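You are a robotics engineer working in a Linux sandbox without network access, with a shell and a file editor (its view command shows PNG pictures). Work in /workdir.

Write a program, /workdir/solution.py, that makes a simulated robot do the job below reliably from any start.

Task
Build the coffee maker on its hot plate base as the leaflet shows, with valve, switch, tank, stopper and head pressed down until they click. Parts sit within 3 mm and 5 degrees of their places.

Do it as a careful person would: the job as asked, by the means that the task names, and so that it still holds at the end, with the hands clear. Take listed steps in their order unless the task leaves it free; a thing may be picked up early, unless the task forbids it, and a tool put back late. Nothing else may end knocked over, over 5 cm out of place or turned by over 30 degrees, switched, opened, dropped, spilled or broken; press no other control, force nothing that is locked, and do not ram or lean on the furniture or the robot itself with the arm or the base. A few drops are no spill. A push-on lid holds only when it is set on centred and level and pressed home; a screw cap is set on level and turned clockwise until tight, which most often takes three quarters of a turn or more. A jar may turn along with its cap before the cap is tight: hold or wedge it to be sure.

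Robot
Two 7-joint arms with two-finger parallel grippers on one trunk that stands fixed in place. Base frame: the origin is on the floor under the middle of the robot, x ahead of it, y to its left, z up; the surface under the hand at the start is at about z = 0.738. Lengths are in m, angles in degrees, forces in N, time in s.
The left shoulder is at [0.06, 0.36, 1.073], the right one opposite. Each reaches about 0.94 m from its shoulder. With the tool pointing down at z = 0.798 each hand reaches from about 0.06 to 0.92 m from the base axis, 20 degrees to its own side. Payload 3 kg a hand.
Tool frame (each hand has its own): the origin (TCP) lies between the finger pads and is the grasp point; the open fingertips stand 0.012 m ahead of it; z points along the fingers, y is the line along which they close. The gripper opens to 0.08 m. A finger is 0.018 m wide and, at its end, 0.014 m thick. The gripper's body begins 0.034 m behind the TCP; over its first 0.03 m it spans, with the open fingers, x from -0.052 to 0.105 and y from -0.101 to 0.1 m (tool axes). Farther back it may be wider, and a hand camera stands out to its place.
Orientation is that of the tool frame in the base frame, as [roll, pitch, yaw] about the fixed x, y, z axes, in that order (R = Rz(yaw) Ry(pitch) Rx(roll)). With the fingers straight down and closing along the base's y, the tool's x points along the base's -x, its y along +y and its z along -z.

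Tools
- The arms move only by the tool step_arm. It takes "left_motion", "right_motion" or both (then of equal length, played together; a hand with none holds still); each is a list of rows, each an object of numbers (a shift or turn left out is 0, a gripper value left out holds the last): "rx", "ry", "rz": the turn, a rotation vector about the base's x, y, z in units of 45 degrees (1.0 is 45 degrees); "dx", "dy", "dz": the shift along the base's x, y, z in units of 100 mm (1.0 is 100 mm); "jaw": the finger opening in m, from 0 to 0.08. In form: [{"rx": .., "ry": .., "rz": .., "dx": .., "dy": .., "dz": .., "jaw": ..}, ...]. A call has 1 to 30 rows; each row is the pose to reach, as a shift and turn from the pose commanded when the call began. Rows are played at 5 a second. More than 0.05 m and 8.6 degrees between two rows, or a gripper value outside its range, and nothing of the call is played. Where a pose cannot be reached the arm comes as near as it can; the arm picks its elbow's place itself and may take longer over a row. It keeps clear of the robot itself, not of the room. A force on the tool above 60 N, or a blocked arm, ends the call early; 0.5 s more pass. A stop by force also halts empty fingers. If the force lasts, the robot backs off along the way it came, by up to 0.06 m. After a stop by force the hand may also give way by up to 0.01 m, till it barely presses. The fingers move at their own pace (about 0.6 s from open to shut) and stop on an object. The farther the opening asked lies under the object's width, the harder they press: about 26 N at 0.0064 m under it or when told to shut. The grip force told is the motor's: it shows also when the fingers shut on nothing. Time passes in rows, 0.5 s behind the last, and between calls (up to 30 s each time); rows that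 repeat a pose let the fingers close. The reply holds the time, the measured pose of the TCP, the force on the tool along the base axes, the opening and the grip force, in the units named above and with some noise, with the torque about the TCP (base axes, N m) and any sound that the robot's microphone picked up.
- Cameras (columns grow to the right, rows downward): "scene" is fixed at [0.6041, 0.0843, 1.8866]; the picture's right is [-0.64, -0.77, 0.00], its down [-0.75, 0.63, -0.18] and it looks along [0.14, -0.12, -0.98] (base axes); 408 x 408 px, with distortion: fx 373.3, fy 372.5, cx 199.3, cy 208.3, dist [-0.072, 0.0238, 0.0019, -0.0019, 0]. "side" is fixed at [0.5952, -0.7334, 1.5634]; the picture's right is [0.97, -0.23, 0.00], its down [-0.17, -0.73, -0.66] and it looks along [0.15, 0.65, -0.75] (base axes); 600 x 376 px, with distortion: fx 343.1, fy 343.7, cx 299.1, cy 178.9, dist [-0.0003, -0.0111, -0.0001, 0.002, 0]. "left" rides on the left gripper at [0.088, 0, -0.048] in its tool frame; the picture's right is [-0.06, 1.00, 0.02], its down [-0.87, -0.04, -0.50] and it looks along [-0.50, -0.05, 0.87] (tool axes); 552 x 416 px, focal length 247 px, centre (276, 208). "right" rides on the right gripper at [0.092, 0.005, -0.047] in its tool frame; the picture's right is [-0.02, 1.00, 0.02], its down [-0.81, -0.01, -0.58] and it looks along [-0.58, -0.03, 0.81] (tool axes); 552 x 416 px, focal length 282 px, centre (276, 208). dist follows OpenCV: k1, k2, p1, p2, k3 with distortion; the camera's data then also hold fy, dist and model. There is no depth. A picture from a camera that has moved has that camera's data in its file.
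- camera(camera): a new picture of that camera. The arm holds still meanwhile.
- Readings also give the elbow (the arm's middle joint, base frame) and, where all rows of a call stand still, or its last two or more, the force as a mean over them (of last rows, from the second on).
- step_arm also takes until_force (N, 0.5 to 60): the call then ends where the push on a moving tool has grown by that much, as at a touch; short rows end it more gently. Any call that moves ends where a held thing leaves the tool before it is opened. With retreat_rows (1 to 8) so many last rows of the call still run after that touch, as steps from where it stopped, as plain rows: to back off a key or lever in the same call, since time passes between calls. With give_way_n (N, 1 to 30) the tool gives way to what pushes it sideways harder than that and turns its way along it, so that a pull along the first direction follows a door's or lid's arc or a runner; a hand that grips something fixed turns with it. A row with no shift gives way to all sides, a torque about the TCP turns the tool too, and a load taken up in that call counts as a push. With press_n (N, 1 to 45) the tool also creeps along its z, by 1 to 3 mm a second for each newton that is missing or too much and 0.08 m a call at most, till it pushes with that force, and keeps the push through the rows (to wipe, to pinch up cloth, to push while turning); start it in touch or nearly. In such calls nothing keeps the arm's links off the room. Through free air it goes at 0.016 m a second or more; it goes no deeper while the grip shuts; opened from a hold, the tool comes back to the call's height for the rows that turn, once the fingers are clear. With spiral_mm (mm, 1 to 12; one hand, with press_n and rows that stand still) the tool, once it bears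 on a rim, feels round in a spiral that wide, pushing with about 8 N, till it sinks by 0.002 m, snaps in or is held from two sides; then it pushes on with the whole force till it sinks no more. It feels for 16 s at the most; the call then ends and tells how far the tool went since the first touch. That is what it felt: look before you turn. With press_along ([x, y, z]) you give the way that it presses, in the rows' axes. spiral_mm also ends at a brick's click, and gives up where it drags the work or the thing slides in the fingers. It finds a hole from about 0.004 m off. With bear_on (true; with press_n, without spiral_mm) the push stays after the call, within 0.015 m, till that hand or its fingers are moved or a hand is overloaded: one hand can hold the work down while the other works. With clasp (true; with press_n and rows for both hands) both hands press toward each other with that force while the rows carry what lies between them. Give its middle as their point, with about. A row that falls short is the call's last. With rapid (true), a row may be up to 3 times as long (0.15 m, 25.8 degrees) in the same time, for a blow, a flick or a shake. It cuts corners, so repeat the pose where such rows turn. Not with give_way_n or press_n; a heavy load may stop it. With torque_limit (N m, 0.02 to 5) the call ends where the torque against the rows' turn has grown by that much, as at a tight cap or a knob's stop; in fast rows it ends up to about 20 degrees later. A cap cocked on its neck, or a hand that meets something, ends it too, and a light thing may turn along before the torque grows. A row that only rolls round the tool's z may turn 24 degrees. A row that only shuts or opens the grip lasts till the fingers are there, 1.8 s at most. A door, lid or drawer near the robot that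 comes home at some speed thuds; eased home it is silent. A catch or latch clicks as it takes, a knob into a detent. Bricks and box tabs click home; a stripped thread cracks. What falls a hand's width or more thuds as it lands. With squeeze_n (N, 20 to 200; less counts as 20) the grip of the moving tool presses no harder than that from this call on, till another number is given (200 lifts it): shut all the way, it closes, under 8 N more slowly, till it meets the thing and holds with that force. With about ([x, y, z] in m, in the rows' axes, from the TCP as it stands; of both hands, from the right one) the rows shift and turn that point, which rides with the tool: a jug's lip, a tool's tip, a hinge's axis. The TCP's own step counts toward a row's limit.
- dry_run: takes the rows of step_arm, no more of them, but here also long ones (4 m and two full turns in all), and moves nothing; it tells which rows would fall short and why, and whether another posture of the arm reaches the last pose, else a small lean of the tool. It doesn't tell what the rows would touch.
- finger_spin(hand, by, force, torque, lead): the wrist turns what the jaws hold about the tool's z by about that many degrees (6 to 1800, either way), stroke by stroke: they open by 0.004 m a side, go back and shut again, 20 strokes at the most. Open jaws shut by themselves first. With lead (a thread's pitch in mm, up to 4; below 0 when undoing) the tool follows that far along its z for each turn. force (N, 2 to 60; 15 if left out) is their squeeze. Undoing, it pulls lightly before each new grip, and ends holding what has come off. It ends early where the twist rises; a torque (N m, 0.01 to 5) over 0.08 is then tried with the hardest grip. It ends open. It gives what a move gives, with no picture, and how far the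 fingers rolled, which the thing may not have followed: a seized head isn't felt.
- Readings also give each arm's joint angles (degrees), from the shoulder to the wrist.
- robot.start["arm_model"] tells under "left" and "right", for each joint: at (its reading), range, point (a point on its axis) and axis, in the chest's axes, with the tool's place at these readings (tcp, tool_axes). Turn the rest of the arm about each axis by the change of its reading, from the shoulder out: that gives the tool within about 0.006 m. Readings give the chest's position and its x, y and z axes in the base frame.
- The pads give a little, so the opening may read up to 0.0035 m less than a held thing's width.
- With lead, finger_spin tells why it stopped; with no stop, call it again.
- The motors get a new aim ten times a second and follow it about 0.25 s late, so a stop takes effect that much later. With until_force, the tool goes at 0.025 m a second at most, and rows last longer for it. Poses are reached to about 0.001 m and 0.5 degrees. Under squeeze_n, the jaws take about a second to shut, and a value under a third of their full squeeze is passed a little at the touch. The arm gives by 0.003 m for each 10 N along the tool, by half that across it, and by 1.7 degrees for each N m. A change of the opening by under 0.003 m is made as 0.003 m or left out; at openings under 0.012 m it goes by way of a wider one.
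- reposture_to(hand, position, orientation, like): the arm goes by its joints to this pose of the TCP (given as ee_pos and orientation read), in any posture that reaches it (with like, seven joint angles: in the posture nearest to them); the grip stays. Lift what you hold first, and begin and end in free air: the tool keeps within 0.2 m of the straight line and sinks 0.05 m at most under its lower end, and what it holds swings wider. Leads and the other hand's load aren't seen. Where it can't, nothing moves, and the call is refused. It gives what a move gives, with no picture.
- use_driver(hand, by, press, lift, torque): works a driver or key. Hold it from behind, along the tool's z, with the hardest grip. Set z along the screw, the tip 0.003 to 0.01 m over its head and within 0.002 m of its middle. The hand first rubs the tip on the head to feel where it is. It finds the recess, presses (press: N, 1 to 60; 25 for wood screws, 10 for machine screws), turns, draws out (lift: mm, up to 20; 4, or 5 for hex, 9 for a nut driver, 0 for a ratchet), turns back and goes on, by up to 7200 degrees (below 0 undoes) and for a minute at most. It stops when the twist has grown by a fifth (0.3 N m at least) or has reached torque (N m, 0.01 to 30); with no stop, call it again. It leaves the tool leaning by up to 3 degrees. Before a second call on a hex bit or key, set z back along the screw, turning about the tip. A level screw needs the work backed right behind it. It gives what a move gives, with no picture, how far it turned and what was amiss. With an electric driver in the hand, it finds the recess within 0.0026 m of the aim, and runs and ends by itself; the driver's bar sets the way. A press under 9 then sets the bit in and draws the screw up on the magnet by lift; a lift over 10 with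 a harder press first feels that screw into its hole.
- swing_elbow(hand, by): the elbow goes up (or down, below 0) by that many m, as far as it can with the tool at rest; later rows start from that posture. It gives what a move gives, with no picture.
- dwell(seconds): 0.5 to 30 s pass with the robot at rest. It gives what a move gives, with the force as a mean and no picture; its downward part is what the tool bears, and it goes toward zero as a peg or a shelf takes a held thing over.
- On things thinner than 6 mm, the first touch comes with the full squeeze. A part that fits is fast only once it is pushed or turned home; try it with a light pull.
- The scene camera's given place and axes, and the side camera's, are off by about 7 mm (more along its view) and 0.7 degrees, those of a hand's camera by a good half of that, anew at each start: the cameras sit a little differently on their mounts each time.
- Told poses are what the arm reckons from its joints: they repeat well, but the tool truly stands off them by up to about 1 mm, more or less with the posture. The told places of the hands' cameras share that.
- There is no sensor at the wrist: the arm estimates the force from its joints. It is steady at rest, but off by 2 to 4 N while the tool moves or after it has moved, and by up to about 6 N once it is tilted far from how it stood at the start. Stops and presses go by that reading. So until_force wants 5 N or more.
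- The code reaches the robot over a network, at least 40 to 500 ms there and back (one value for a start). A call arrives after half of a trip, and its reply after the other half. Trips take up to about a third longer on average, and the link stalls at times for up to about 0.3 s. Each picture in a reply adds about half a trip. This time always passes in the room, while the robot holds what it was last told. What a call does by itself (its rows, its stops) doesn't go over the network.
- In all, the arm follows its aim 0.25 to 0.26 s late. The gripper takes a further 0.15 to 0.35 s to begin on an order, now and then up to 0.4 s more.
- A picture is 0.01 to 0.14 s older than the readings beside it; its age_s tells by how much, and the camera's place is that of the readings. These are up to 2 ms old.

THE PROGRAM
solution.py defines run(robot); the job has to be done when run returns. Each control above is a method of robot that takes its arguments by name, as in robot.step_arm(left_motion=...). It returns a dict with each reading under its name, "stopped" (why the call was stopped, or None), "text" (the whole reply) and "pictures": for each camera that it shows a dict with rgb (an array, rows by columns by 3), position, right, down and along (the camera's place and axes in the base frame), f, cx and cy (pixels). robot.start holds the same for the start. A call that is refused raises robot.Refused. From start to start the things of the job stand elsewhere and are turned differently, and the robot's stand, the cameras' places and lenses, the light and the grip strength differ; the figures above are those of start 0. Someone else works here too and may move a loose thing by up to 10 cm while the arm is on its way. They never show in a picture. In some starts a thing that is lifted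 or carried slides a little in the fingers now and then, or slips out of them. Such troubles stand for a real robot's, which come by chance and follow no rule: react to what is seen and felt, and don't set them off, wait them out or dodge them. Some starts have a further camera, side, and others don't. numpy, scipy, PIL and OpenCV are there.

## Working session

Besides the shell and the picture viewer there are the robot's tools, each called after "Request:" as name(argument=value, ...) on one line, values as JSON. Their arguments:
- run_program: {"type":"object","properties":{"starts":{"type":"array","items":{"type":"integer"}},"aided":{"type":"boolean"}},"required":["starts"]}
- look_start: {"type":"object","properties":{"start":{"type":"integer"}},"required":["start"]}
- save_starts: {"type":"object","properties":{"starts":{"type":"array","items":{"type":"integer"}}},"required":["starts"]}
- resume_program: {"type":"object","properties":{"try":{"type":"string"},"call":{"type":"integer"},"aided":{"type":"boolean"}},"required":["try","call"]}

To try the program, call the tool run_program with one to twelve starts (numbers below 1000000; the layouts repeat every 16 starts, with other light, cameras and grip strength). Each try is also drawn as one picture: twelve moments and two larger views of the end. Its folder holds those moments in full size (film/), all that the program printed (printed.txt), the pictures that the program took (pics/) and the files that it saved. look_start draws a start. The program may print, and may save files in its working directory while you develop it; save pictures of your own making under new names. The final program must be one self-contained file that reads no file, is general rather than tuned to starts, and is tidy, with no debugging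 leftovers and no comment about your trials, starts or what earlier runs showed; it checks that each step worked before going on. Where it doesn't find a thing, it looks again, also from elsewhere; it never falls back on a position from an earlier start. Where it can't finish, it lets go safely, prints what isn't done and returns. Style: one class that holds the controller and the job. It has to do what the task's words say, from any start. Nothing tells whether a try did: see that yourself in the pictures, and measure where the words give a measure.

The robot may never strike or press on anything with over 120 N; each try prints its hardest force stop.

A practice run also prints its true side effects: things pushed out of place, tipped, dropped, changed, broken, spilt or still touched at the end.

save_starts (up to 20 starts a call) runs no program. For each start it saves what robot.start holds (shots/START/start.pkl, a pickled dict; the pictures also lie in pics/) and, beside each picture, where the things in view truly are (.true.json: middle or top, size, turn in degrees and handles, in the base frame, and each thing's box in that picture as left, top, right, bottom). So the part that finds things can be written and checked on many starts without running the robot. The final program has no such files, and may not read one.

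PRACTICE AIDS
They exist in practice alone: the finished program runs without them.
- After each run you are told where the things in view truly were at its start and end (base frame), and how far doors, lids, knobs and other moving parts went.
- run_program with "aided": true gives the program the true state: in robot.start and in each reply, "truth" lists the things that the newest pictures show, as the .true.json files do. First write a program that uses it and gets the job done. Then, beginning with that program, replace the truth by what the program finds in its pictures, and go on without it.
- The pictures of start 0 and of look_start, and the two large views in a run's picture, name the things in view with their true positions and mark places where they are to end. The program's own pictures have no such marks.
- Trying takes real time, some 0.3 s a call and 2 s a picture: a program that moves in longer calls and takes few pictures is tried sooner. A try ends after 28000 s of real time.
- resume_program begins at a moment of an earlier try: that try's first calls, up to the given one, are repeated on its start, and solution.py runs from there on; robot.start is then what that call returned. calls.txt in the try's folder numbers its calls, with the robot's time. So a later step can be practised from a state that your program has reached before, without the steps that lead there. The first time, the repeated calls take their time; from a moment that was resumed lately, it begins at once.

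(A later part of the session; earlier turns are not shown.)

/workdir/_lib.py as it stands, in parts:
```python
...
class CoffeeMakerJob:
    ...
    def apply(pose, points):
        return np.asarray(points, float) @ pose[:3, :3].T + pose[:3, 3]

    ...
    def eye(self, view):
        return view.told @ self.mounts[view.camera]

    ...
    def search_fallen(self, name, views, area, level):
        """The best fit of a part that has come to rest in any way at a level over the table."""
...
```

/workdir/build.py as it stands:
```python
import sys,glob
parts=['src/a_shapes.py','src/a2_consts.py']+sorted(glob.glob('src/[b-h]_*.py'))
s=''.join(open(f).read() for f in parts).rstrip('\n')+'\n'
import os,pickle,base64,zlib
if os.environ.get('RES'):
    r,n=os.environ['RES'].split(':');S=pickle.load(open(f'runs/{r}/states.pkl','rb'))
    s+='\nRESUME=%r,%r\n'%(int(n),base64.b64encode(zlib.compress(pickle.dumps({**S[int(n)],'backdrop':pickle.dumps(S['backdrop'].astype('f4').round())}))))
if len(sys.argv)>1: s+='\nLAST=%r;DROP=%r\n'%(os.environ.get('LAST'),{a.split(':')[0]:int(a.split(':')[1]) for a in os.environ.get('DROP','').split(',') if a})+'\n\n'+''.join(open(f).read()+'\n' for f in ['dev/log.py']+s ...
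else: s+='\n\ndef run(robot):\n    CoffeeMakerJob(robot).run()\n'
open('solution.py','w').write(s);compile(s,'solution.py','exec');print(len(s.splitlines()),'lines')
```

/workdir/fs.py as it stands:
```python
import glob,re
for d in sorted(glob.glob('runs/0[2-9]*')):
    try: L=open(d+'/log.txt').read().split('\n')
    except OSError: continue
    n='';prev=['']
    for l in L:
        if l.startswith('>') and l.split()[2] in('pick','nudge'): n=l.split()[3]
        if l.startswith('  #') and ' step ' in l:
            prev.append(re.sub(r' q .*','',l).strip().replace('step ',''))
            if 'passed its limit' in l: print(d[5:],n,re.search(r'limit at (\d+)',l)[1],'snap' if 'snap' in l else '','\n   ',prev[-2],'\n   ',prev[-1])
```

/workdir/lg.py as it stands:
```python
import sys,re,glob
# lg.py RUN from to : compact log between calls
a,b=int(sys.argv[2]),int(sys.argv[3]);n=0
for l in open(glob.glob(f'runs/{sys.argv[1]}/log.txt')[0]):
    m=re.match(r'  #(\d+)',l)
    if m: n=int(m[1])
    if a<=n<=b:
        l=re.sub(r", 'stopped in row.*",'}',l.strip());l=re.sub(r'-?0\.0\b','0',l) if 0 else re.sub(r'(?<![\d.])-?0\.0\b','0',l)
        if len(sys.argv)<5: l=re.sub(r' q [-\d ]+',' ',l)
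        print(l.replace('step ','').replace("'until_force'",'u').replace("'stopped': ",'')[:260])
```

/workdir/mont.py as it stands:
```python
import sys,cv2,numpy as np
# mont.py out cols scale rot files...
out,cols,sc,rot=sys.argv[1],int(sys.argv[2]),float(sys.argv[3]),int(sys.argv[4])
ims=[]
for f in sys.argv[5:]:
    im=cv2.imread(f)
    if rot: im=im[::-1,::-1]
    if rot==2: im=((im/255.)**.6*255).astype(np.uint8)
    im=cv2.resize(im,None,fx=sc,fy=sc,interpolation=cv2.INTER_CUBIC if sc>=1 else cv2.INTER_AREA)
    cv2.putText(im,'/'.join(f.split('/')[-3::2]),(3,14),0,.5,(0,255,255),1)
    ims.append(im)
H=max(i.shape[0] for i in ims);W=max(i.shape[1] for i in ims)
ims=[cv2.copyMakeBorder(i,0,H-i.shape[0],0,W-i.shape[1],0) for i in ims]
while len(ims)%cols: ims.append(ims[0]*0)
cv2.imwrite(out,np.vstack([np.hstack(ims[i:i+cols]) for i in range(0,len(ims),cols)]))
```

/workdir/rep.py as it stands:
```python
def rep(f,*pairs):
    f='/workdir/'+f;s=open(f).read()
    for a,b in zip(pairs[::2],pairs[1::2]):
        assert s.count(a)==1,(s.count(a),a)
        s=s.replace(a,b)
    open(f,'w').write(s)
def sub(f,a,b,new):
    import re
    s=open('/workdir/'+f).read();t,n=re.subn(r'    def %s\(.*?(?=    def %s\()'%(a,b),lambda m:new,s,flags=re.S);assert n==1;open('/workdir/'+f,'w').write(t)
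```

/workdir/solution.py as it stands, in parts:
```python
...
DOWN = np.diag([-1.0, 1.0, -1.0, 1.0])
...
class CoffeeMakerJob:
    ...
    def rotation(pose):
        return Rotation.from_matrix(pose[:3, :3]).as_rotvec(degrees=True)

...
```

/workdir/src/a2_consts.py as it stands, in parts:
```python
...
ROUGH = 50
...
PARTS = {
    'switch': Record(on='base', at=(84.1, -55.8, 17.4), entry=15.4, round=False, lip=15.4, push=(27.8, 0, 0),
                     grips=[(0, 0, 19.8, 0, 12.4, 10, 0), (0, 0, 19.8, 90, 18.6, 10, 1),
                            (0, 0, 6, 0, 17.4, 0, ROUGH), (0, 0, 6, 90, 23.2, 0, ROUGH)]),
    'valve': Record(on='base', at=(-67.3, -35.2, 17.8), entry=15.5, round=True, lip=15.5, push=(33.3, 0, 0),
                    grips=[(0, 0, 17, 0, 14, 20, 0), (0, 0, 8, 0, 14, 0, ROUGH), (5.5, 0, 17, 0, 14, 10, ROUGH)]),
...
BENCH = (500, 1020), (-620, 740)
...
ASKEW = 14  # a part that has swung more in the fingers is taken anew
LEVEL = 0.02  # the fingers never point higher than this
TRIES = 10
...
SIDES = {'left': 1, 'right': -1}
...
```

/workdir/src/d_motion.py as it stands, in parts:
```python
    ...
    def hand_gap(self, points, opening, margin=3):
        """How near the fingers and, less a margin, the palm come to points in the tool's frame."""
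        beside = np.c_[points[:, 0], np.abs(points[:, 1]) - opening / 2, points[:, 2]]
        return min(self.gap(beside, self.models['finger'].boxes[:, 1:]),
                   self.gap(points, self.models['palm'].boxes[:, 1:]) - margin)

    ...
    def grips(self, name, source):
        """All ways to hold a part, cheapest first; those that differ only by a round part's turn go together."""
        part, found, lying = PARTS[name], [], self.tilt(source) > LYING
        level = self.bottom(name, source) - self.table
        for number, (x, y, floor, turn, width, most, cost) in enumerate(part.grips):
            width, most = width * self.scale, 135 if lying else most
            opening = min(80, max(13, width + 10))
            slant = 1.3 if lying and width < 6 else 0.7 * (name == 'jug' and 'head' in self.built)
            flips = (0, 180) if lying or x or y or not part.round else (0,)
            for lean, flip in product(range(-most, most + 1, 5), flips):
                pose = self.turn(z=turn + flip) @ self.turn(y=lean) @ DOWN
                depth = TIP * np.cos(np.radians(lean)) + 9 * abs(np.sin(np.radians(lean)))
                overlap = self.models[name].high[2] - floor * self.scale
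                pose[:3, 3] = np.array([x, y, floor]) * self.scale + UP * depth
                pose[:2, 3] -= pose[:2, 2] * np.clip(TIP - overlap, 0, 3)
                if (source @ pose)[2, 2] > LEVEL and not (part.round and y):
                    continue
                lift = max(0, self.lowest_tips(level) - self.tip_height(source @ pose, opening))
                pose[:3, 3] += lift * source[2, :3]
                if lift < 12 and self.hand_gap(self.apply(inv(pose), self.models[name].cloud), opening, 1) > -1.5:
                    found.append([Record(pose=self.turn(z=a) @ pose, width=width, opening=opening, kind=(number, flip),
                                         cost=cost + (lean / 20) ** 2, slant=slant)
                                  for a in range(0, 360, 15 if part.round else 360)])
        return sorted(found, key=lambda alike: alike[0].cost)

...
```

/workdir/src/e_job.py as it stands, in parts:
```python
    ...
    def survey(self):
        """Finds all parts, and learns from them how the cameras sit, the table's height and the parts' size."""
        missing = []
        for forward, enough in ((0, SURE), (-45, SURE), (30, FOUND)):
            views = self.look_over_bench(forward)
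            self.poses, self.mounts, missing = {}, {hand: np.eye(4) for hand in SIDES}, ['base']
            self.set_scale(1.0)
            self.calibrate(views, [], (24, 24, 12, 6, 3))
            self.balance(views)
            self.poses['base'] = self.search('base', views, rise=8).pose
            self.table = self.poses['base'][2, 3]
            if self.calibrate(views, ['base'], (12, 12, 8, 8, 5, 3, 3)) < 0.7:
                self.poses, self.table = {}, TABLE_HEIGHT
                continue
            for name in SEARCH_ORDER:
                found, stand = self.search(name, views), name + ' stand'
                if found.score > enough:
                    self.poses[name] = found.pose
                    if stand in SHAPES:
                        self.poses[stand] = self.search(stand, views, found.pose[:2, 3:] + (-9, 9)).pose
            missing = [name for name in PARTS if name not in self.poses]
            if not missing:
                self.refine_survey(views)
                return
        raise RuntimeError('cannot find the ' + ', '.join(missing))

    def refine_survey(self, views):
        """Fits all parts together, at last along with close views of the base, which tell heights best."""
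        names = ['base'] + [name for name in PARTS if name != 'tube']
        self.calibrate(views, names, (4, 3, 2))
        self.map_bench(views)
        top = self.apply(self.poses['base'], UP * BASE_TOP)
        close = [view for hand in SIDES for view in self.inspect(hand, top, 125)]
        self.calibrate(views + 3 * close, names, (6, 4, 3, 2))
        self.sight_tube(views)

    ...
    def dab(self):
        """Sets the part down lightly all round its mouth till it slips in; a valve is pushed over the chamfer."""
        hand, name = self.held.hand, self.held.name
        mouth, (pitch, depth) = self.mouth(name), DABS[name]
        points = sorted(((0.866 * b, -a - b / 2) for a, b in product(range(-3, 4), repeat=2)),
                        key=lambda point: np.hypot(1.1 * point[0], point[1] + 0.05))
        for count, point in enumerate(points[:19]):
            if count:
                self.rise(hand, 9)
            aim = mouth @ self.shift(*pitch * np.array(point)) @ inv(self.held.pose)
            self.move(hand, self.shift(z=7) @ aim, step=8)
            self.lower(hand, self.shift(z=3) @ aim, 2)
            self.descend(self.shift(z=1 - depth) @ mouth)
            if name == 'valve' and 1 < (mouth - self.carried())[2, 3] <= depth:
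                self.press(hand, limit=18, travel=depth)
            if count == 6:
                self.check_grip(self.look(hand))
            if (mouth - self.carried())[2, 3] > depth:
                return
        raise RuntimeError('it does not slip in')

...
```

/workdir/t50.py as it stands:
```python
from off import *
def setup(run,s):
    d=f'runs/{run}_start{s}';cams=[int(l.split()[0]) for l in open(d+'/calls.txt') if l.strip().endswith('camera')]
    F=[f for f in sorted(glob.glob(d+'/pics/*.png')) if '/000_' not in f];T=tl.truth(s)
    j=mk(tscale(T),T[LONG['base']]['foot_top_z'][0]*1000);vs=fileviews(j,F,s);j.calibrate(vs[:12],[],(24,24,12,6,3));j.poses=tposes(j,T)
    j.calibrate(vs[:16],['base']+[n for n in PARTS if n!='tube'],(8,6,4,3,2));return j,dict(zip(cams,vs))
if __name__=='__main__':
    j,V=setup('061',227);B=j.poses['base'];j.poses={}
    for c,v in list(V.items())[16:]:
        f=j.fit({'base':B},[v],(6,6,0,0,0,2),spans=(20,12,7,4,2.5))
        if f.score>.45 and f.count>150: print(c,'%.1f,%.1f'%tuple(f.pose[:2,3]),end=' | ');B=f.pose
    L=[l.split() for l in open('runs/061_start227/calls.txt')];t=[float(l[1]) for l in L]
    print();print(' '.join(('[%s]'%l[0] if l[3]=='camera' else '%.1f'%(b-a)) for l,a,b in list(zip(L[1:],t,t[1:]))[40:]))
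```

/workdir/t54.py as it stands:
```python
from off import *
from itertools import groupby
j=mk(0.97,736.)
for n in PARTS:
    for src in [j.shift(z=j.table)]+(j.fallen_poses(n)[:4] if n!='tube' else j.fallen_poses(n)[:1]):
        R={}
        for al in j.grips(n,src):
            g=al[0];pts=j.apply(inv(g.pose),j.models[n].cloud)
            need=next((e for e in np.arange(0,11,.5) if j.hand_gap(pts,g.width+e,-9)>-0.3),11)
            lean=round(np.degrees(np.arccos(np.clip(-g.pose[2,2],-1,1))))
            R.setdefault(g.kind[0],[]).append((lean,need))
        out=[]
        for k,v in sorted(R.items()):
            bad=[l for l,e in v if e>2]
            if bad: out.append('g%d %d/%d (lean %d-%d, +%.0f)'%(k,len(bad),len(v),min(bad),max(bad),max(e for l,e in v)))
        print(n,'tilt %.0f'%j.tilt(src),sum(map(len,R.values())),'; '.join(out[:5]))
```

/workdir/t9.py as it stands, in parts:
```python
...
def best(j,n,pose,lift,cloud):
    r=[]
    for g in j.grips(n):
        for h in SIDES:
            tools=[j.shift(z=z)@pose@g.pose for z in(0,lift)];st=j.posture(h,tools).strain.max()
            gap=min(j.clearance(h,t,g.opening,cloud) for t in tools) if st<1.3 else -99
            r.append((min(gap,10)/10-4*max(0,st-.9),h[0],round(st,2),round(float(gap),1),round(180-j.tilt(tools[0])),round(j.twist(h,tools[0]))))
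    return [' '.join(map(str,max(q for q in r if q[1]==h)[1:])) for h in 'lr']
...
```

```bash
cd /workdir && sed -i "s/^j=mk(0.97,736.)/j=mk(0.97,736.);j.built=['base']/" t54.py; export OMP_NUM_THREADS=1; python3 t54.py | tail -n +15; cat off.py | head -40; sed -n 1,30p t26.py
```

```text
jug tilt 0 352 g0 3/30 (lean 30-40, +11); g2 30/30 (lean 0-35, +4); g3 30/30 (lean 0-35, +6); g4 30/30 (lean 0-35, +6); g5 30/30 (lean 0-35, +5)
jug tilt 90 200 g2 28/28 (lean 0-65, +8); g3 28/28 (lean 0-65, +11); g4 28/28 (lean 0-65, +8); g5 34/34 (lean 0-60, +5); g6 26/26 (lean 0-60, +6)
jug tilt 90 280 g2 24/24 (lean 0-60, +4); g3 18/18 (lean 0-40, +6); g4 26/26 (lean 0-60, +6); g5 26/26 (lean 0-60, +7); g8 26/26 (lean 0-60, +5)
jug tilt 90 294 g0 3/14 (lean 30-40, +11); g2 28/28 (lean 0-65, +8); g3 28/28 (lean 0-65, +11); g4 28/28 (lean 0-65, +8); g5 28/28 (lean 0-65, +10)
jug tilt 32 552 g0 3/36 (lean 30-40, +11); g2 50/50 (lean 0-65, +8); g3 44/44 (lean 0-65, +11); g4 50/50 (lean 0-65, +8); g5 52/52 (lean 0-65, +10)
stopper tilt 0 13 
head tilt 0 286 
head tilt 90 159 
head tilt 90 159 
head tilt 90 180 
head tilt 90 180 
cone tilt 0 34 g0 34/34 (lean 0-40, +4)
cone tilt 56 50 g0 50/50 (lean 0-60, +11)
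mesh tilt 0 238 g1 34/34 (lean 0-40, +7); g2 34/34 (lean 0-40, +6); g3 34/34 (lean 0-40, +6); g4 34/34 (lean 0-40, +6); g5 34/34 (lean 0-40, +6)
mesh tilt 59 262 g1 36/36 (lean 0-55, +8); g2 38/38 (lean 0-60, +8); g3 38/38 (lean 0-60, +6); g4 40/40 (lean 0-60, +6); g5 38/38 (lean 0-60, +8)
mesh tilt 59 226 g1 46/46 (lean 0-60, +8); g2 50/50 (lean 0-60, +11); g3 46/46 (lean 0-60, +11); g4 38/38 (lean 5-55, +11)
mesh tilt 59 234 g1 36/36 (lean 0-55, +8); g2 40/40 (lean 0-60, +8); g4 38/38 (lean 0-60, +6); g5 40/40 (lean 0-60, +8); g6 42/42 (lean 0-55, +8)
mesh tilt 59 244 g1 48/48 (lean 0-60, +8); g2 42/42 (lean 0-60, +8); g3 38/38 (lean 0-60, +6); g5 38/38 (lean 10-65, +11); g6 38/38 (lean 0-55, +8)
arm tilt 0 59 
arm tilt 90 0 
arm tilt 90 80 
arm tilt 90 0 
cover tilt 0 26 
import glob,pickle,json,sys,time,numpy as np,cv2
import tl
np.set_printoptions(precision=2,suppress=True,linewidth=170)
SRC=''.join(open(f).read() for f in ['/workdir/src/a_shapes.py','/workdir/src/a2_consts.py']+sorted(glob.glob('/workdir/src/[b-h]_*.py')))
open('/workdir/_lib.py','w').write(SRC)
from _lib import *
import _lib
LONG=dict(base='hot plate base',tube='riser tube',jug='steel jug',cone='filter cone',mesh='mesh filter',arm='spray arm',cover='top cover',valve='inlet valve',switch='rocker switch',tank='water tank',stopper='jug stopper',head='brew head')
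def mk(scale=1.,table=738.):
    j=CoffeeMakerJob.__new__(CoffeeMakerJob);j.mounts={h:np.eye(4) for h in SIDES};j.table=table;j.tinge=np.zeros(3);j.poses={};j.failed_grips=[];j.lost={};j.backdrop=np.zeros((1,3));j.brackets={};j.held=None;j.shoulders={h:np.array([60,360*s,1073.]) for h,s in SIDES.items()};j.set_scale(scale);return j
def tscale(T):
    r=tl.truth(10);return sum(sum(T[n]['size']) for n in LONG.values())/sum(sum(r[n]['size']) for n in LONG.values())
def tposes(j,T):
    o={}
    for n,l in LONG.items():
        if l not in T: continue
        t=T[l];c=j.models[n].centre
        o[n]=j.shift(*np.array(t['centre'])*1000)@j.turn(z=t['yaw'])@j.shift(-c[0],-c[1],-t['size'][2]*500)
    return o
def overlay(j,v,names,poses=None,k=2,crop=None,size=None):
    poses={**j.poses,**(poses or {})}
    im=((v.rgb/255)**.65*255).astype(np.uint8);o=np.zeros(2)
    if crop:
        px=j.project(v,j.apply(poses[crop],j.models[crop].cloud))[0];px=np.clip(px,0,[551,415])
        c=(px.min(0)+px.max(0))/2;h=np.ptp(px,axis=0).max()/2+12;k=size/2/h;o=c-h
        im=cv2.warpAffine(im,np.array([[k,0,-o[0]*k],[0,k,-o[1]*k]]),(size,size),flags=cv2.INTER_CUBIC)
    else: im=cv2.warpAffine(im,np.array([[k,0,0],[0,k,0.]]),(int(552*k),int(416*k)),flags=cv2.INTER_CUBIC)
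    for n in names:
        e=j.expected_edges(v,n,poses)
        if not len(e.points): continue
        px=j.project(v,e.points)[0];off,d=j.find_edges(v,px,e,2)
        for p,a,b in zip(px,off,d):
            cv2.circle(im,tuple(int(q) for q in (p-o)*k*16),20,(0,255,0) if abs(a)<1.2 and b>.5 else (255,0,255),-1,cv2.LINE_AA,4)
    return im[::-1,::-1].copy()
def sheet(ims,cols,out='/workdir/pics/m.png'):
    ims=list(ims)
    while len(ims)%cols: ims.append(ims[0]*0)
    cv2.imwrite(out,np.vstack([np.hstack(ims[i:i+cols]) for i in range(0,len(ims),cols)])[...,::-1])
def oldview(j,st,h,d):
    j.reply=st;rel=np.linalg.inv(j.make_view(h,st['pictures'][h]).told)@j.tool(h)
from tplan import *
# t11.py parts reps layouts.. : random fallen parts: can the planner get them to the seat?
ims=[]
def draw(j,n,w):
    im=np.full((200,400,3),255,np.uint8)
    for m,c in [(None,j.backdrop)]+[(m,j.apply(p,j.models[m].cloud)) for m,p in j.poses.items()]:
        u=((650-c[:,1])/3).astype(int).clip(0,399);v=((1100-c[:,0])/3).astype(int).clip(0,199);im[v,u]=(255,0,0) if m==n else (0,0,200) if m=='tank' else (120,120,120)
    cv2.putText(im,w,(3,195),0,.4,(0,0,0),1);return im
for s in map(int,sys.argv[3:]):
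    rng=np.random.default_rng(s);j=world(s);o=[];t=time.time()
    for n in PARTS:
        if n[:2] in sys.argv[1]:
          keep=dict(j.poses);tree=KDTree(j.obstacles(j.poses,without=n,grain=3.)[:,:2])
          for rep in range(int(sys.argv[2])):
            j.poses=dict(keep)
            for _ in range(999):
                R=j.fallen_poses(n);r=R[0] if n=='tube' else R[rng.integers(len(R))] if rng.random()<.7 else j.shift(z=j.table)
                if j.tilt(r)>120: continue
                f=rng.uniform(0,.8);p=j.shift(*(keep[n]*(1-f)+f*j.seat(n))[:2,3]+rng.normal(0,25,2))@j.turn(z=rng.uniform(0,360))@r
                if not j.supported(n,p): p=j.shift(z=BASE_TOP*j.scale)@p
                c=j.apply(p,j.models[n].cloud);O=j.obstacles(j.poses,without=n,grain=3.)
                if KDTree(O[O[:,2]>c[:,2].min()+2,:2]).query(c[:,:2])[0].min()>2.5 and c[:,0].min()>530: break
            j.poses[n]=p;w=n[:2]+'%d%s:'%(j.tilt(p),'^'*int(c[:,2].min()>j.table+9));im=draw(j,n,'')
            for k in range(6):
                q=j.plan(n,j.poses)
                if q: w+='%d/%d'%(180-j.tilt(j.poses[n]@q.pick.pose),180-j.tilt(j.seat(n)@q.place.pose));break
                try: q=j.detour(n);m,spot=q.name,q.spot
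                except RuntimeError: w+='FAIL';break
                w+=('[%s]'%m[:3] if m!=n else 'S' if not q.pick.opening else 'U' if j.tilt(spot)<12 else 'T');j.poses[m]=j.upright(spot) if j.tilt(spot)<12 else spot
                if n in TWOFOLD and j.tilt(j.poses[n])<12 and abs(j.yaw(np.linalg.inv(j.seat(n))@j.poses[n]))>90: j.poses[n]=j.poses[n]@j.turn(z=180)
```

```bash
cd /workdir && grep -n -A48 "def calibrate" src/b_vision.py; cat tplan.py | head -20
```

```text
315:    def calibrate(self, views, names, spans):
316-        """Fits the cameras' mounts, the table's height and the parts' size, along with the parts' places."""
317-        slack = np.r_[np.tile([4, 4, 5, 0.4, 0.4, 0.4], 2), 8, 0.03, np.tile([5, 5, 3], len(names))]
318-        total, score = np.zeros(len(slack)), 0
319-        for span in spans:
320-            rows, matches = [], []
321-            for view, name in product(views, [None] + names):
322-                edges = self.expected_edges(view, name, self.poses) if name else self.pad_edges(view)
323-                if not len(edges.points):
324-                    continue
325-                match = self.match(view, edges.points, edges, span)
326-                row = np.zeros((len(edges.points), len(slack)))
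327-                row[:, :12] = np.hstack([match.mount * (hand == view.camera) for hand in SIDES])
328-                if name:
329-                    lever, at = edges.points - self.poses[name][:3, 3], 14 + 3 * names.index(name)
330-                    row[:, 12], row[:, 13] = match.pull[:, 2], (match.pull * lever).sum(1)
331-                    row[:, at:at + 3] = np.c_[match.pull[:, :2], np.radians(np.cross(lever, match.pull)[:, 2])]
332-                rows.append(row)
333-                matches.append(match)
334-            step, score = self.solve(rows, matches, span, slack, total)
335-            total += step
336-            for hand, change in zip(SIDES, step[:12].reshape(2, 6)):
337-                self.mounts[hand] = self.mounts[hand] @ self.shift(*change[:3]) @ self.turn(*change[3:])
338-            self.table += step[12]
339-            self.set_scale(self.scale * (1 + step[13]))
340-            self.poses = {name: self.shift(z=step[12]) @ pose for name, pose in self.poses.items()}
341-            for name, (x, y, turn) in zip(names, step[14:].reshape(-1, 3)):
342-                self.poses[name] = self.shift(x, y) @ self.poses[name] @ self.turn(z=turn)
343-        return score
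344-
from off import *
import os
def world(s):
    T=tl.truth(s);tab=np.mean([T[l]['foot_top_z'][0]*1000 for n,l in LONG.items() if n not in('valve','tube')])
    j=mk(tscale(T),tab);j.poses=tposes(j,T);j.reply=tl.start(s);j.built=['base']
    for n in LONG: j.poses[n][2,3]=tab+2.8*(n in('valve','tube'))
    for n in('valve','tube'): j.poses[n+' stand']=j.poses[n]@j.shift(z=-2.8)
    j.room=ConvexHull(np.vstack([j.apply(p,j.models[n].cloud[::9]) for n,p in j.poses.items()])[:,:2]).equations
    if os.path.exists(f'pics/back{s}.pkl'): j.backdrop,j.room=pickle.load(open(f'pics/back{s}.pkl','rb'))
    return j
if __name__=='__main__':
  for s in map(int,sys.argv[1:]):
    j=world(s);t=time.time();o=[]
    for n in PARTS:
        p=j.plan(n,j.poses)
        if not p:
            try:
                q=j.detour(n);m,spot=q.name,q.spot;o.append('[%s %s%.0f->%d,%d]'%(m,q.hand[0],q.cost,*spot[:2,3]));j.poses[m]=spot;p=j.plan(n,j.poses)
            except RuntimeError: pass
        if p:
```

```bash
cd /workdir && python3 - <<'E'
from rep import *
rep('src/d_motion.py','''                if lift < 12 and self.hand_gap(self.apply(inv(pose), self.models[name].cloud), opening, 1) > -1.5:
''','''                body = self.apply(inv(pose), self.models[name].cloud)
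                meets_ledge = lying and width > THIN and self.hand_gap(body, width + 2, 0) < -0.3
                if lift < 12 and not meets_ledge and self.hand_gap(body, opening, 1) > -1.5:
''','slant = 1.3 if lying and width < 6 else','slant = 1.3 if lying and width < THIN else')
rep('src/a2_consts.py','(0, 0, 6, 0, 17.4, 0, ROUGH), (0, 0, 6, 90, 23.2, 0, ROUGH)','(0, 0, 9, 0, 17.4, 0, ROUGH), (0, 0, 9, 90, 23.2, 0, ROUGH)',
"LEVEL = 0.02","THIN = 6  # a narrower grip is on a wall or a rim\nLEVEL = 0.02")
rep('src/e_job.py','''            self.poses, self.mounts, missing = {}, {hand: np.eye(4) for hand in SIDES}, ['base']
''','''            self.poses, self.lost, self.mounts, missing = {}, {}, {hand: np.eye(4) for hand in SIDES}, ['base']
''','''            missing = [name for name in PARTS if name not in self.poses]
''','''                elif forward:
                    found = self.search_fallen(name, views, BENCH, 0)
                    if found.score > enough:
                        self.poses[name] = self.lost[name] = found.pose
            missing = [name for name in PARTS if name not in self.poses]
''','''        """Fits all parts together, at last along with close views of the base, which tell heights best."""
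        names = ['base'] + [name for name in PARTS if name != 'tube']
''','''        """Fits all upright parts together, at last along with close views of the base, which tell heights best."""
        names = ['base'] + [name for name in PARTS if name not in ('tube', *self.lost)]
''')
E
export OMP_NUM_THREADS=1; python3 t54.py | cut -c1-60 | tr '\n' ';'; echo; timeout 550 python3 t26.py sw 4 9 3 6 12
```

```text
switch tilt 0 24 ;switch tilt 82 90 ;switch tilt 82 90 ;switch tilt 83 90 ;switch tilt 83 90 ;valve tilt 0 20 ;valve tilt 90 128 ;tube tilt 0 26 ;tube tilt 90 237 ;tank tilt 0 378 ;tank tilt 90 44 ;tank tilt 90 44 ;tank tilt 90 316 ;tank tilt 90 316 ;jug tilt 0 352 g0 3/30 (lean 30-40, +11); g2 30/30 (lean 0-3;jug tilt 90 200 g2 28/28 (lean 0-65, +8); g3 28/28 (lean 0-6;jug tilt 90 280 g2 24/24 (lean 0-60, +4); g3 18/18 (lean 0-4;jug tilt 90 291 g2 28/28 (lean 0-65, +8); g3 28/28 (lean 0-6;jug tilt 32 549 g2 50/50 (lean 0-65, +8); g3 44/44 (lean 0-6;stopper tilt 0 13 ;head tilt 0 286 ;head tilt 90 159 ;head tilt 90 159 ;head tilt 90 180 ;head tilt 90 180 ;cone tilt 0 34 g0 34/34 (lean 0-40, +4);cone tilt 56 50 g0 50/50 (lean 0-60, +11);mesh tilt 0 238 g1 34/34 (lean 0-40, +7); g2 34/34 (lean 0-4;mesh tilt 59 260 g1 36/36 (lean 0-55, +8); g2 38/38 (lean 0-;mesh tilt 59 222 g1 46/46 (lean 0-60, +8); g2 50/50 (lean 0-;mesh tilt 59 232 g1 36/36 (lean 0-55, +8); g2 40/40 (lean 0-;mesh tilt 59 242 g1 48/48 (lean 0-60, +8); g2 42/42 (lean 0-;arm tilt 0 59 ;arm tilt 90 0 ;arm tilt 90 80 ;arm tilt 90 0 ;cover tilt 0 26 ;
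9 sw82:SS[jug]TU10/10 sw0:10/10 sw0:SU10/10 sw0:10/10 190s
3 sw82:[jug]U10/10 sw82:TU10/10 sw82:[sto]SU10/10 sw82:STU10/10 70s
6 sw82:U10/10 sw0:10/10 sw82:U10/10 sw82:U10/10 6s
12 sw82:TU10/10 sw82:U10/10 sw82:U10/10 sw0:10/10 8s
```

```bash
cd /workdir && LAST=valve python3 build.py dev/x3.py
```

```text
1945 lines
```

Request:
resume_program(try="077_start249", call=54, aided=true)

```text
start 249: the program ran to its end; ended at 710 s after 249 calls; force stops 1, the hardest at 60 N; side effects: none; picture: runs/080_start249/film.png
truly, at the start (base frame, m): hot plate base middle [0.652, 0.119, 0.756], turned -75.0 degrees; riser tube middle [0.859, 0.141, 0.837], turned -82.0 degrees; steel jug middle [0.789, -0.099, 0.781], turned -67.0 degrees; filter cone middle [0.782, -0.247, 0.764], turned -48.0 degrees; mesh filter middle [0.667, -0.274, 0.762], turned -68.0 degrees; spray arm middle [0.609, -0.122, 0.744], turned -83.0 degrees; top cover middle [0.597, 0.47, 0.749], turned -92.0 degrees; inlet valve middle [0.579, 0.291, 0.755], turned -82.0 degrees; rocker switch middle [0.731, 0.005, 0.75], turned -83.0 degrees; water tank middle [0.689, 0.294, 0.812], turned -95.0 degrees; jug stopper middle [0.711, -0.16, 0.747], turned -85.0 degrees; brew head middle [0.832, 0.499, 0.759], turned -84.0 degrees
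truly, at the end (base frame, m): hot plate base middle [0.652, 0.119, 0.756], turned -76.0 degrees; riser tube middle [0.859, 0.141, 0.837], turned -82.0 degrees; steel jug middle [0.718, -0.399, 0.781], turned -67.0 degrees; filter cone middle [0.782, -0.247, 0.764], turned -48.0 degrees; mesh filter middle [0.667, -0.274, 0.762], turned -68.0 degrees; spray arm middle [0.609, -0.122, 0.744], turned -83.0 degrees; top cover middle [0.597, 0.47, 0.749], turned -92.0 degrees; rocker switch middle [0.619, 0.027, 0.767], turned 105.0 degrees; water tank middle [0.689, 0.294, 0.812], turned -95.0 degrees; jug stopper middle [0.711, -0.16, 0.747], turned -85.0 degrees; brew head middle [0.832, 0.499, 0.759], turned -84.0 degrees
Not done: tube, tank, jug, stopper, head, cone, mesh, arm, cover
```

```bash
cd /workdir && d=$(ls -d runs/*start249 | tail -1); echo $d; grep -E "^>|squeeze_n': 20\}|Trace|Error" $d/log.txt | cut -c1-170; grep "search switch" $d/log.txt | cut -c1-90 | head -30
```

```text
runs/080_start249
> 66 survey scale 0.969/0.972 table 736.1/736
> 74 true switch [805.0 16.0 745.0] 82 seen [805.2 15.9 744.3] 82
> 74 pick jug right 3 [50.4 0.0 80.8 0.0 -5.0 0.0] to [710.0 -380.0 736.1 0.0 0.0 -67.4]
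  #84 step r 3 [0.0 0.0 0.0] {'squeeze_n': 20} -> [800.8 -126.8 817.3] F [1.0 0.2 -0.9] w15.1 g18 q 1 60 -7 58 89 
> 98 pick switch left 83 [-0.0 -5.8 16.4 76.6 76.6 -64.3] to [680.0 -50.0 742.5 -35.0 -96.2 109.9]
  #109 step l 3 [0.0 0.0 0.0] {'squeeze_n': 20} -> [808.0 16.1 750.5] F [-1.9 -0.2 1.9] w22.3 g17 q 10 51 -27 42 -131 
> 130 true switch [672.0 -60.0 745.0] 82 seen [672.1 -60.1 744.3] 82
> 130 pick switch left 24 [0.0 3.7 32.2 -50.5 50.5 79.3] to [650.0 -110.0 737.0 7.8 -2.1 -30.0]
  #140 step l 3 [0.0 0.0 0.0] {'squeeze_n': 20} -> [659.9 -73.7 750.6] F [-0.7 0.7 1.8] w17.5 g17 q 6 72 -30 50 107 
> 162 true switch [649.0 -111.0 750.0] 0 seen [648.5 -111.1 749.6] 0
> 162 pick switch right 9 [0.5 -0.0 31.9 15.7 -0.0 179.3] 
  #170 step r 3 [0.0 0.0 0.0] {'squeeze_n': 20} -> [648.8 -110.9 767.9] F [1.8 0.2 -1.2] w11.7 g18 q 35 97 -28 47 -113 
> 191 review switch [0.9 -0.1 0.9 0.1 0.1 0.0] true [1.0 0.5 -0.1 0.0 -179.0] True
> 191 pick valve right 15 [0.0 0.0 30.2 5.2 -19.5 29.7] 
  #199 step r 3 [0.0 0.0 0.0] {'squeeze_n': 20} -> [577.2 290.7 768.7] F [2.7 0.7 0.6] w13.3 g18 q 8 55 -24 36 36 
> 246 review valve [-0.4 0.3 -0.1 -0.2 0.0 -0.1] true [-0.9 0.1 0.0 2.0 0.0] True
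> 249 END switch[-0.2 -0.2 -0.1 0.0 -179.0] valve[-0.9 0.1 0.0 2.0 0.0] cpu 115
    search switch 0.50 760 [802.0 16.1 735.6 0.0 0.0 -171.5]
    search switch 0.44 722 [801.9 15.6 735.7 0.0 0.0 -170.0]
    search switch 0.46 732 [802.8 14.5 733.0 -0.0 -0.0 6.1]
    search switch 0.69 765 [791.2 16.3 742.7 -117.9 -2.3 -133.8]
    search switch 0.71 806 [791.4 12.6 742.6 -6.1 82.6 6.9]
    search switch 0.93 828 [791.6 14.0 741.7 -67.0 58.2 -66.4]
    search switch 0.93 823 [791.6 14.0 741.8 60.1 69.1 78.9]
    search switch 0.52 252 [799.4 15.4 736.1 -0.0 -0.0 -88.5]
    search switch 0.52 254 [799.4 15.4 736.1 -0.0 -0.0 -88.7]
    search switch 0.94 224 [792.0 13.9 742.5 -67.2 57.8 -66.0]
    search switch 0.95 224 [792.0 13.9 742.6 59.8 69.5 79.3]
    search switch 0.54 207 [791.2 11.3 743.7 -14.8 81.8 16.7]
    search switch 0.53 209 [791.2 11.3 743.7 -108.2 -19.4 -122.7]
    search switch 0.45 327 [665.5 -61.7 736.1 -0.0 0.0 39.7]
    search switch 0.32 351 [661.2 -67.1 732.2 0.0 -0.0 141.9]
    search switch 0.99 230 [680.6 -49.8 741.8 -34.8 -96.4 110.1]
    search switch 0.97 231 [680.7 -49.9 741.9 78.8 -28.7 -32.8]
    search switch 0.70 320 [678.6 -48.7 745.7 91.7 40.8 -104.0]
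    search switch 0.70 323 [678.6 -48.7 745.7 34.5 -77.6 39.1]
    search switch 0.99 406 [648.5 -111.1 736.1 -0.0 -0.0 151.2]
```

```bash
cd /workdir; python3 fs.py 080 2>&1 | tail -12 | cut -c1-150; python3 lg.py 080_start249 204 240 | grep -v "over\|r 3 \[" | cut -c1-130 | head -60
```

```text
049_start173 valve 60 snap 
    #108 l 7 [-0.7 0.4 -5.0]  -> [677.8 174.6 786.5] F [0.8 0.6 12.3] w13.7 g20 
    #109 l 7 [-0.6 0.3 -5.0]  -> [677.4 174.7 782.9] F [-1.8 1.7 1.8] w13.7 g19
050_start162 valve 70 snap 
    #121 r 7 [-1.1 -0.7 -5.0]  -> [630.8 43.6 797.1] F [-4.2 -4.9 41.2] w0.0 g26 
    #122 r 6 [-0.9 -0.8 -3.4]  -> [631.4 43.2 794.2] F [1.2 -0.7 -0.3] w0.0 g0
059_start1043 valve 60  
    #121 l 7 [-1.1 0.6 -5.0]  -> [672.0 0.6 783.0] F [-1.9 -0.5 21.2] w13.3 g33 
    #122 l 6 [3.4 -2.1 13.3]  -> [672.1 0.8 783.0] F [-2.6 1.6 1.9] w13.0 g33
080_start249 valve 60 snap 
    #238 r 7 [-0.6 -0.7 -5.0]  -> [600.7 174.2 789.7] F [-2.5 -1.3 17.5] w13.0 g45 
    #239 r 7 [-0.8 -0.7 -5.0]  -> [599.6 173.6 783.0] F [-2.7 0.4 0.2] w13.0 g45
#204 cam right
check_grip valve 0.68 70 [0.1 0.2 0.1 -0.1 0 0]
sight_machine base 0.86 370 [0.4 0.3 0 0 0 -0.1]
zfree right 0.85 [-0.1 -0.1 -0.5 0 0 -0.1]
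#205 r 6 [0.5 -0.2 -18.0] {u: 8} -> [600.8 174.1 809.6] F [1.8 -0.3 1.4] w12.8 g45 
#206 cam right
sight_machine base 0.89 274 [0.1 0.9 0 0 0 0]
zfree right 0.86 [-0.2 -0.3 -0.7 0 0 -0.3]
bring valve 0.70 66 [-0.5 -0.3 0 0 0 0]
#210 r 10 [0 0 -12.7] {u: 6} -> [602.4 174.1 799.3] F [1.6 -0.7 -0.1] w12.8 g45 {'TOUCH'}
#211 r 9 [0 0 -11.1] {u: 6} -> [602.2 174.0 799.2] F [1.3 -0.6 -0.5] w12.8 g44 {'TOUCH'}
down [0.4 -0.8 16.1 0.4 0.1 0] true [1.6 1.6 15.0 1.0 0]
#216 r 10 [0 0 -12.5] {u: 6} -> [601.5 173.9 798.1] F [1.0 -0.5 1.0] w12.6 g45 {'TOUCH'}
down [0.4 -1.7 15.0 0 -0.2 0] true [1.3 0.6 14.0 3.0 0]
#221 r 10 [0 0 -12.6] {u: 6} -> [603.7 174.4 799.1] F [0.3 1.0 -0.2] w12.6 g45 {'TOUCH'}
#222 r 9 [0 0 -10.9] {u: 6} -> [603.8 174.8 799.0] F [0.1 1.0 -0.2] w13.0 g45 {'TOUCH'}
down [0.1 0.7 15.9 0 -0.2 0] true [1.1 3.7 15.0 3.0 0]
#227 r 10 [0 0 -12.3] {u: 6} -> [601.4 173.7 797.5] F [-0.7 3.5 1.8] w13.0 g45 {'TOUCH'}
down [0.5 -1.9 14.4 0 0 0] true [1.3 0.6 14.0 3.0 0]
#232 r 10 [0 0 -13.8] {u: 6} -> [601.8 174.8 797.0] F [0.2 0.5 -0.6] w13.0 g45 {'TOUCH'}
down [-0.4 -1.1 13.9 0.1 -0.1 0] true [-0.6 1.1 13.0 4.0 0]
#233 r 7 [-0.5 -0.5 -5.0]  -> [601.1 174.6 793.4] F [-1.0 0.1 2.8] w13.0 g45 
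#235 r 13 [0 0 -18.3] {u: 6} -> [601.1 174.6 792.6] F [-0.4 0.5 -0.8] w13.0 g45 {'TOUCH'}
down [-0.4 -1.9 9.5 0.1 -0.1 0] true [-0.6 1.1 9.0 5.0 0]
#236 r 7 [-0.5 -0.5 -5.0]  -> [601.4 174.5 791.0] F [-1.8 -0.2 5.4] w13.0 g46 
#237 r 7 [-0.7 -0.6 -5.0]  -> [600.8 174.2 789.7] F [-1.0 -0.7 9.6] w13.0 g45 
#238 r 7 [-0.6 -0.7 -5.0]  -> [600.7 174.2 789.7] F [-2.5 -1.3 17.5] w13.0 g45 
#239 r 7 [-0.8 -0.7 -5.0]  -> [599.6 173.6 783.0] F [-2.7 0.4 0.2] w13.0 g45 {'the force on the tool passed its limit at 60 N (the
```

```bash
cd /workdir && paste <(grep camera runs/077_start253/calls.txt | awk '{print $1}') <(ls runs/077_start253/pics/*.png | grep -v /000_ | xargs -n1 basename) | tail -48 | awk '{printf "%s:%s ", $1, $2}' | sed 's/.png//g'
```

```text
274:311_right 283:320_right 285:322_right 287:324_right 289:326_right 296:334_right 298:336_right 300:338_right 309:348_right 311:350_right 315:354_left 317:356_left 324:363_left 327:367_left 329:369_left 331:371_left 373:414_left 442:486_left 444:488_left 446:490_left 487:532_left 557:604_left 559:607_left 570:618_right 572:620_right 574:622_right 578:626_left 580:628_left 587:635_left 589:638_left 591:640_left 593:642_left 603:652_left 605:654_left 607:656_left 609:658_left 622:671_left 624:673_left 626:676_left 628:678_left 635:685_left 637:687_left 639:689_left 641:691_left 650:700_left 652:702_left 656:706_right 658:708_right 
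```

```bash
cd /workdir/runs/077_start253/pics; python3 /workdir/mont.py /workdir/pics/m253.png 3 0.9 2 356_left.png 363_left.png 371_left.png 414_left.png 490_left.png 642_left.png
```

```text
(no output)
```

View /workdir/pics/m253.png

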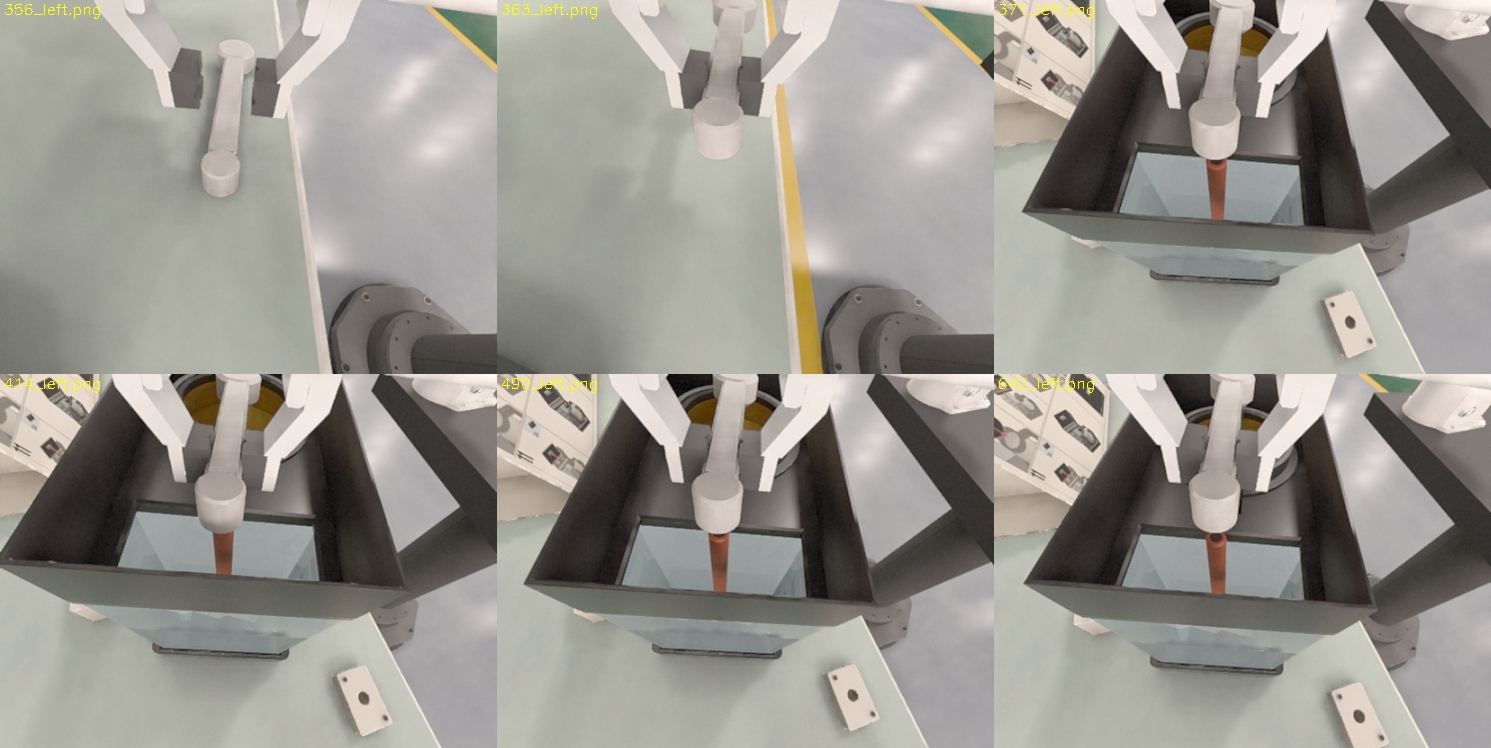

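```bash
cd /workdir && sed -n 331,345p runs/077_start253/calls.txt | awk '{printf "%s:%s ", $1,$2}'; cat > dev/probe2.py <<'E'
def run(robot):
    s = robot.start
    print({k: v for k, v in s.items() if k in ('heard', 'stopped') or k.startswith('left') and k.endswith(('ee_pos', 'orientation', 'width'))})
    for t in robot.camera(camera='left').get('truth', []):
        if t['name'] in ('spray arm', 'riser tube', 'brew head', 'mesh filter'): print(t)
E
cp dev/probe2.py solution.py; cat > t55.py <<'E'
from t50 import *
j,V=setup('077',253)
for c in (317,324,329,331,373,444,446,580,591,593):
    t=V[c].tool;print(c,t[:3,3],j.rotation(t@DOWN))
E
export OMP_NUM_THREADS=1; python3 t55.py
```

```text
331:589.0 332:590.4 333:591.6 334:592.8 335:594.7 336:596.3 337:597.5 338:598.6 339:599.8 340:600.9 341:602.5 342:604.2 343:605.4 344:606.5 345:607.7 Traceback (most recent call last):
  File "/workdir/t55.py", line 2, in <module>
    j,V=setup('077',253)
        ~~~~~^^^^^^^^^^^
  File "/workdir/t50.py", line 5, in setup
    j=mk(tscale(T),T[LONG['base']]['foot_top_z'][0]*1000);vs=fileviews(j,F,s);j.calibrate(vs[:12],[],(24,24,12,6,3));j.poses=tposes(j,T)
         ~~~~~~^^^
  File "/workdir/off.py", line 12, in tscale
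    r=tl.truth(10);return sum(sum(T[n]['size']) for n in LONG.values())/sum(sum(r[n]['size']) for n in LONG.values())
                          ~~~^^^^^^^^^^^^^^^^^^^^^^^^^^^^^^^^^^^^^^^^^^
  File "/workdir/off.py", line 12, in <genexpr>
    r=tl.truth(10);return sum(sum(T[n]['size']) for n in LONG.values())/sum(sum(r[n]['size']) for n in LONG.values())
                                  ~^^^
KeyError: 'hot plate base'
```

Request:
resume_program(try="077_start253", call=335, aided=true)

```text
start 253: the program ran to its end; ended at 595 s after 1 calls; force stops 0; side effects: cm arm is still touched; picture: runs/081_start253/film.png
truly, at the start (base frame, m): hot plate base middle [0.698, 0.102, 0.756], turned -103.0 degrees; riser tube middle [0.849, 0.106, 0.838], turned -84.0 degrees; steel jug middle [0.821, -0.3, 0.782], turned -9.0 degrees; filter cone middle [0.767, -0.114, 0.764], turned -70.0 degrees; mesh filter middle [0.632, -0.321, 0.762], turned -108.0 degrees; spray arm middle [0.59, -0.127, 0.744], turned -85.0 degrees; top cover middle [0.599, 0.434, 0.749], turned -81.0 degrees; inlet valve middle [0.576, 0.269, 0.756], turned -84.0 degrees; rocker switch middle [0.643, -0.086, 0.75], turned -87.0 degrees; water tank middle [0.752, 0.26, 0.813], turned -98.0 degrees; jug stopper middle [0.663, -0.153, 0.748], turned -72.0 degrees; brew head middle [0.768, 0.478, 0.759], turned -76.0 degrees
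truly, at the end (base frame, m): hot plate base middle [0.697, 0.103, 0.756], turned -103.0 degrees; riser tube middle [0.711, 0.167, 0.852], turned -37.0 degrees; steel jug middle [0.684, 0.047, 0.817], turned -103.0 degrees; filter cone middle [0.689, 0.066, 0.911], turned -125.0 degrees; mesh filter middle [0.689, 0.066, 0.913], turned -102.0 degrees; spray arm middle [0.7, 0.114, 0.953], turned -103.0 degrees; top cover middle [0.599, 0.434, 0.749], turned -81.0 degrees; inlet valve middle [0.678, 0.175, 0.77], turned 82.0 degrees; rocker switch middle [0.626, 0.035, 0.768], turned -102.0 degrees; water tank middle [0.712, 0.167, 0.845], turned -103.0 degrees; jug stopper middle [0.688, 0.066, 0.866], turned 5.0 degrees; brew head middle [0.698, 0.104, 0.936], turned -103.0 degrees
{'stopped': "stopped in row 7 (left hand): the force on the tool changed by as much as was asked; the commanded pose now lies on the row's line, as far along as the tool got", 'left_ee_pos': [0.7066, 0.1436, 0.9606], 'left_orientation': [179.6, -5.8, 77.1], 'left_width': 0.0126}
{'name': 'riser tube', 'centre': [0.711, 0.167, 0.852], 'size': [0.01, 0.01, 0.197], 'yaw': -37.0, 'tilt': 0, 'foot_top_z': [0.754, 0.951]}
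{'name': 'mesh filter', 'centre': [0.689, 0.066, 0.913], 'size': [0.079, 0.079, 0.052], 'yaw': -102.0, 'tilt': 0, 'foot_top_z': [0.887, 0.939]}
{'name': 'spray arm', 'centre': [0.7, 0.114, 0.953], 'size': [0.126, 0.027, 0.015], 'yaw': -103.0, 'tilt': 6, 'foot_top_z': [0.939, 0.966]}
{'name': 'brew head', 'centre': [0.698, 0.104, 0.936], 'size': [0.194, 0.122, 0.046], 'yaw': -103.0, 'tilt': 0, 'foot_top_z': [0.913, 0.959]}
```

```bash
cd /workdir && python3 - <<'E'
from rep import *
rep('src/e_job.py','''        points = sorted(((0.866 * b, -a - b / 2) for a, b in product(range(-3, 4), repeat=2)),
''','''        stagger = 0.577 * (self.held.misses > 1)  # a second round tries the gaps of the first
        points = sorted(((0.866 * b + stagger, -a - b / 2) for a, b in product(range(-3, 4), repeat=2)),
''')
E
python3 build.py && awk 'length>120' solution.py; md5sum solution.py
```

```text
1851 lines
bbc623153bb468ac5ac96aaa86c3fe8a  solution.py
```

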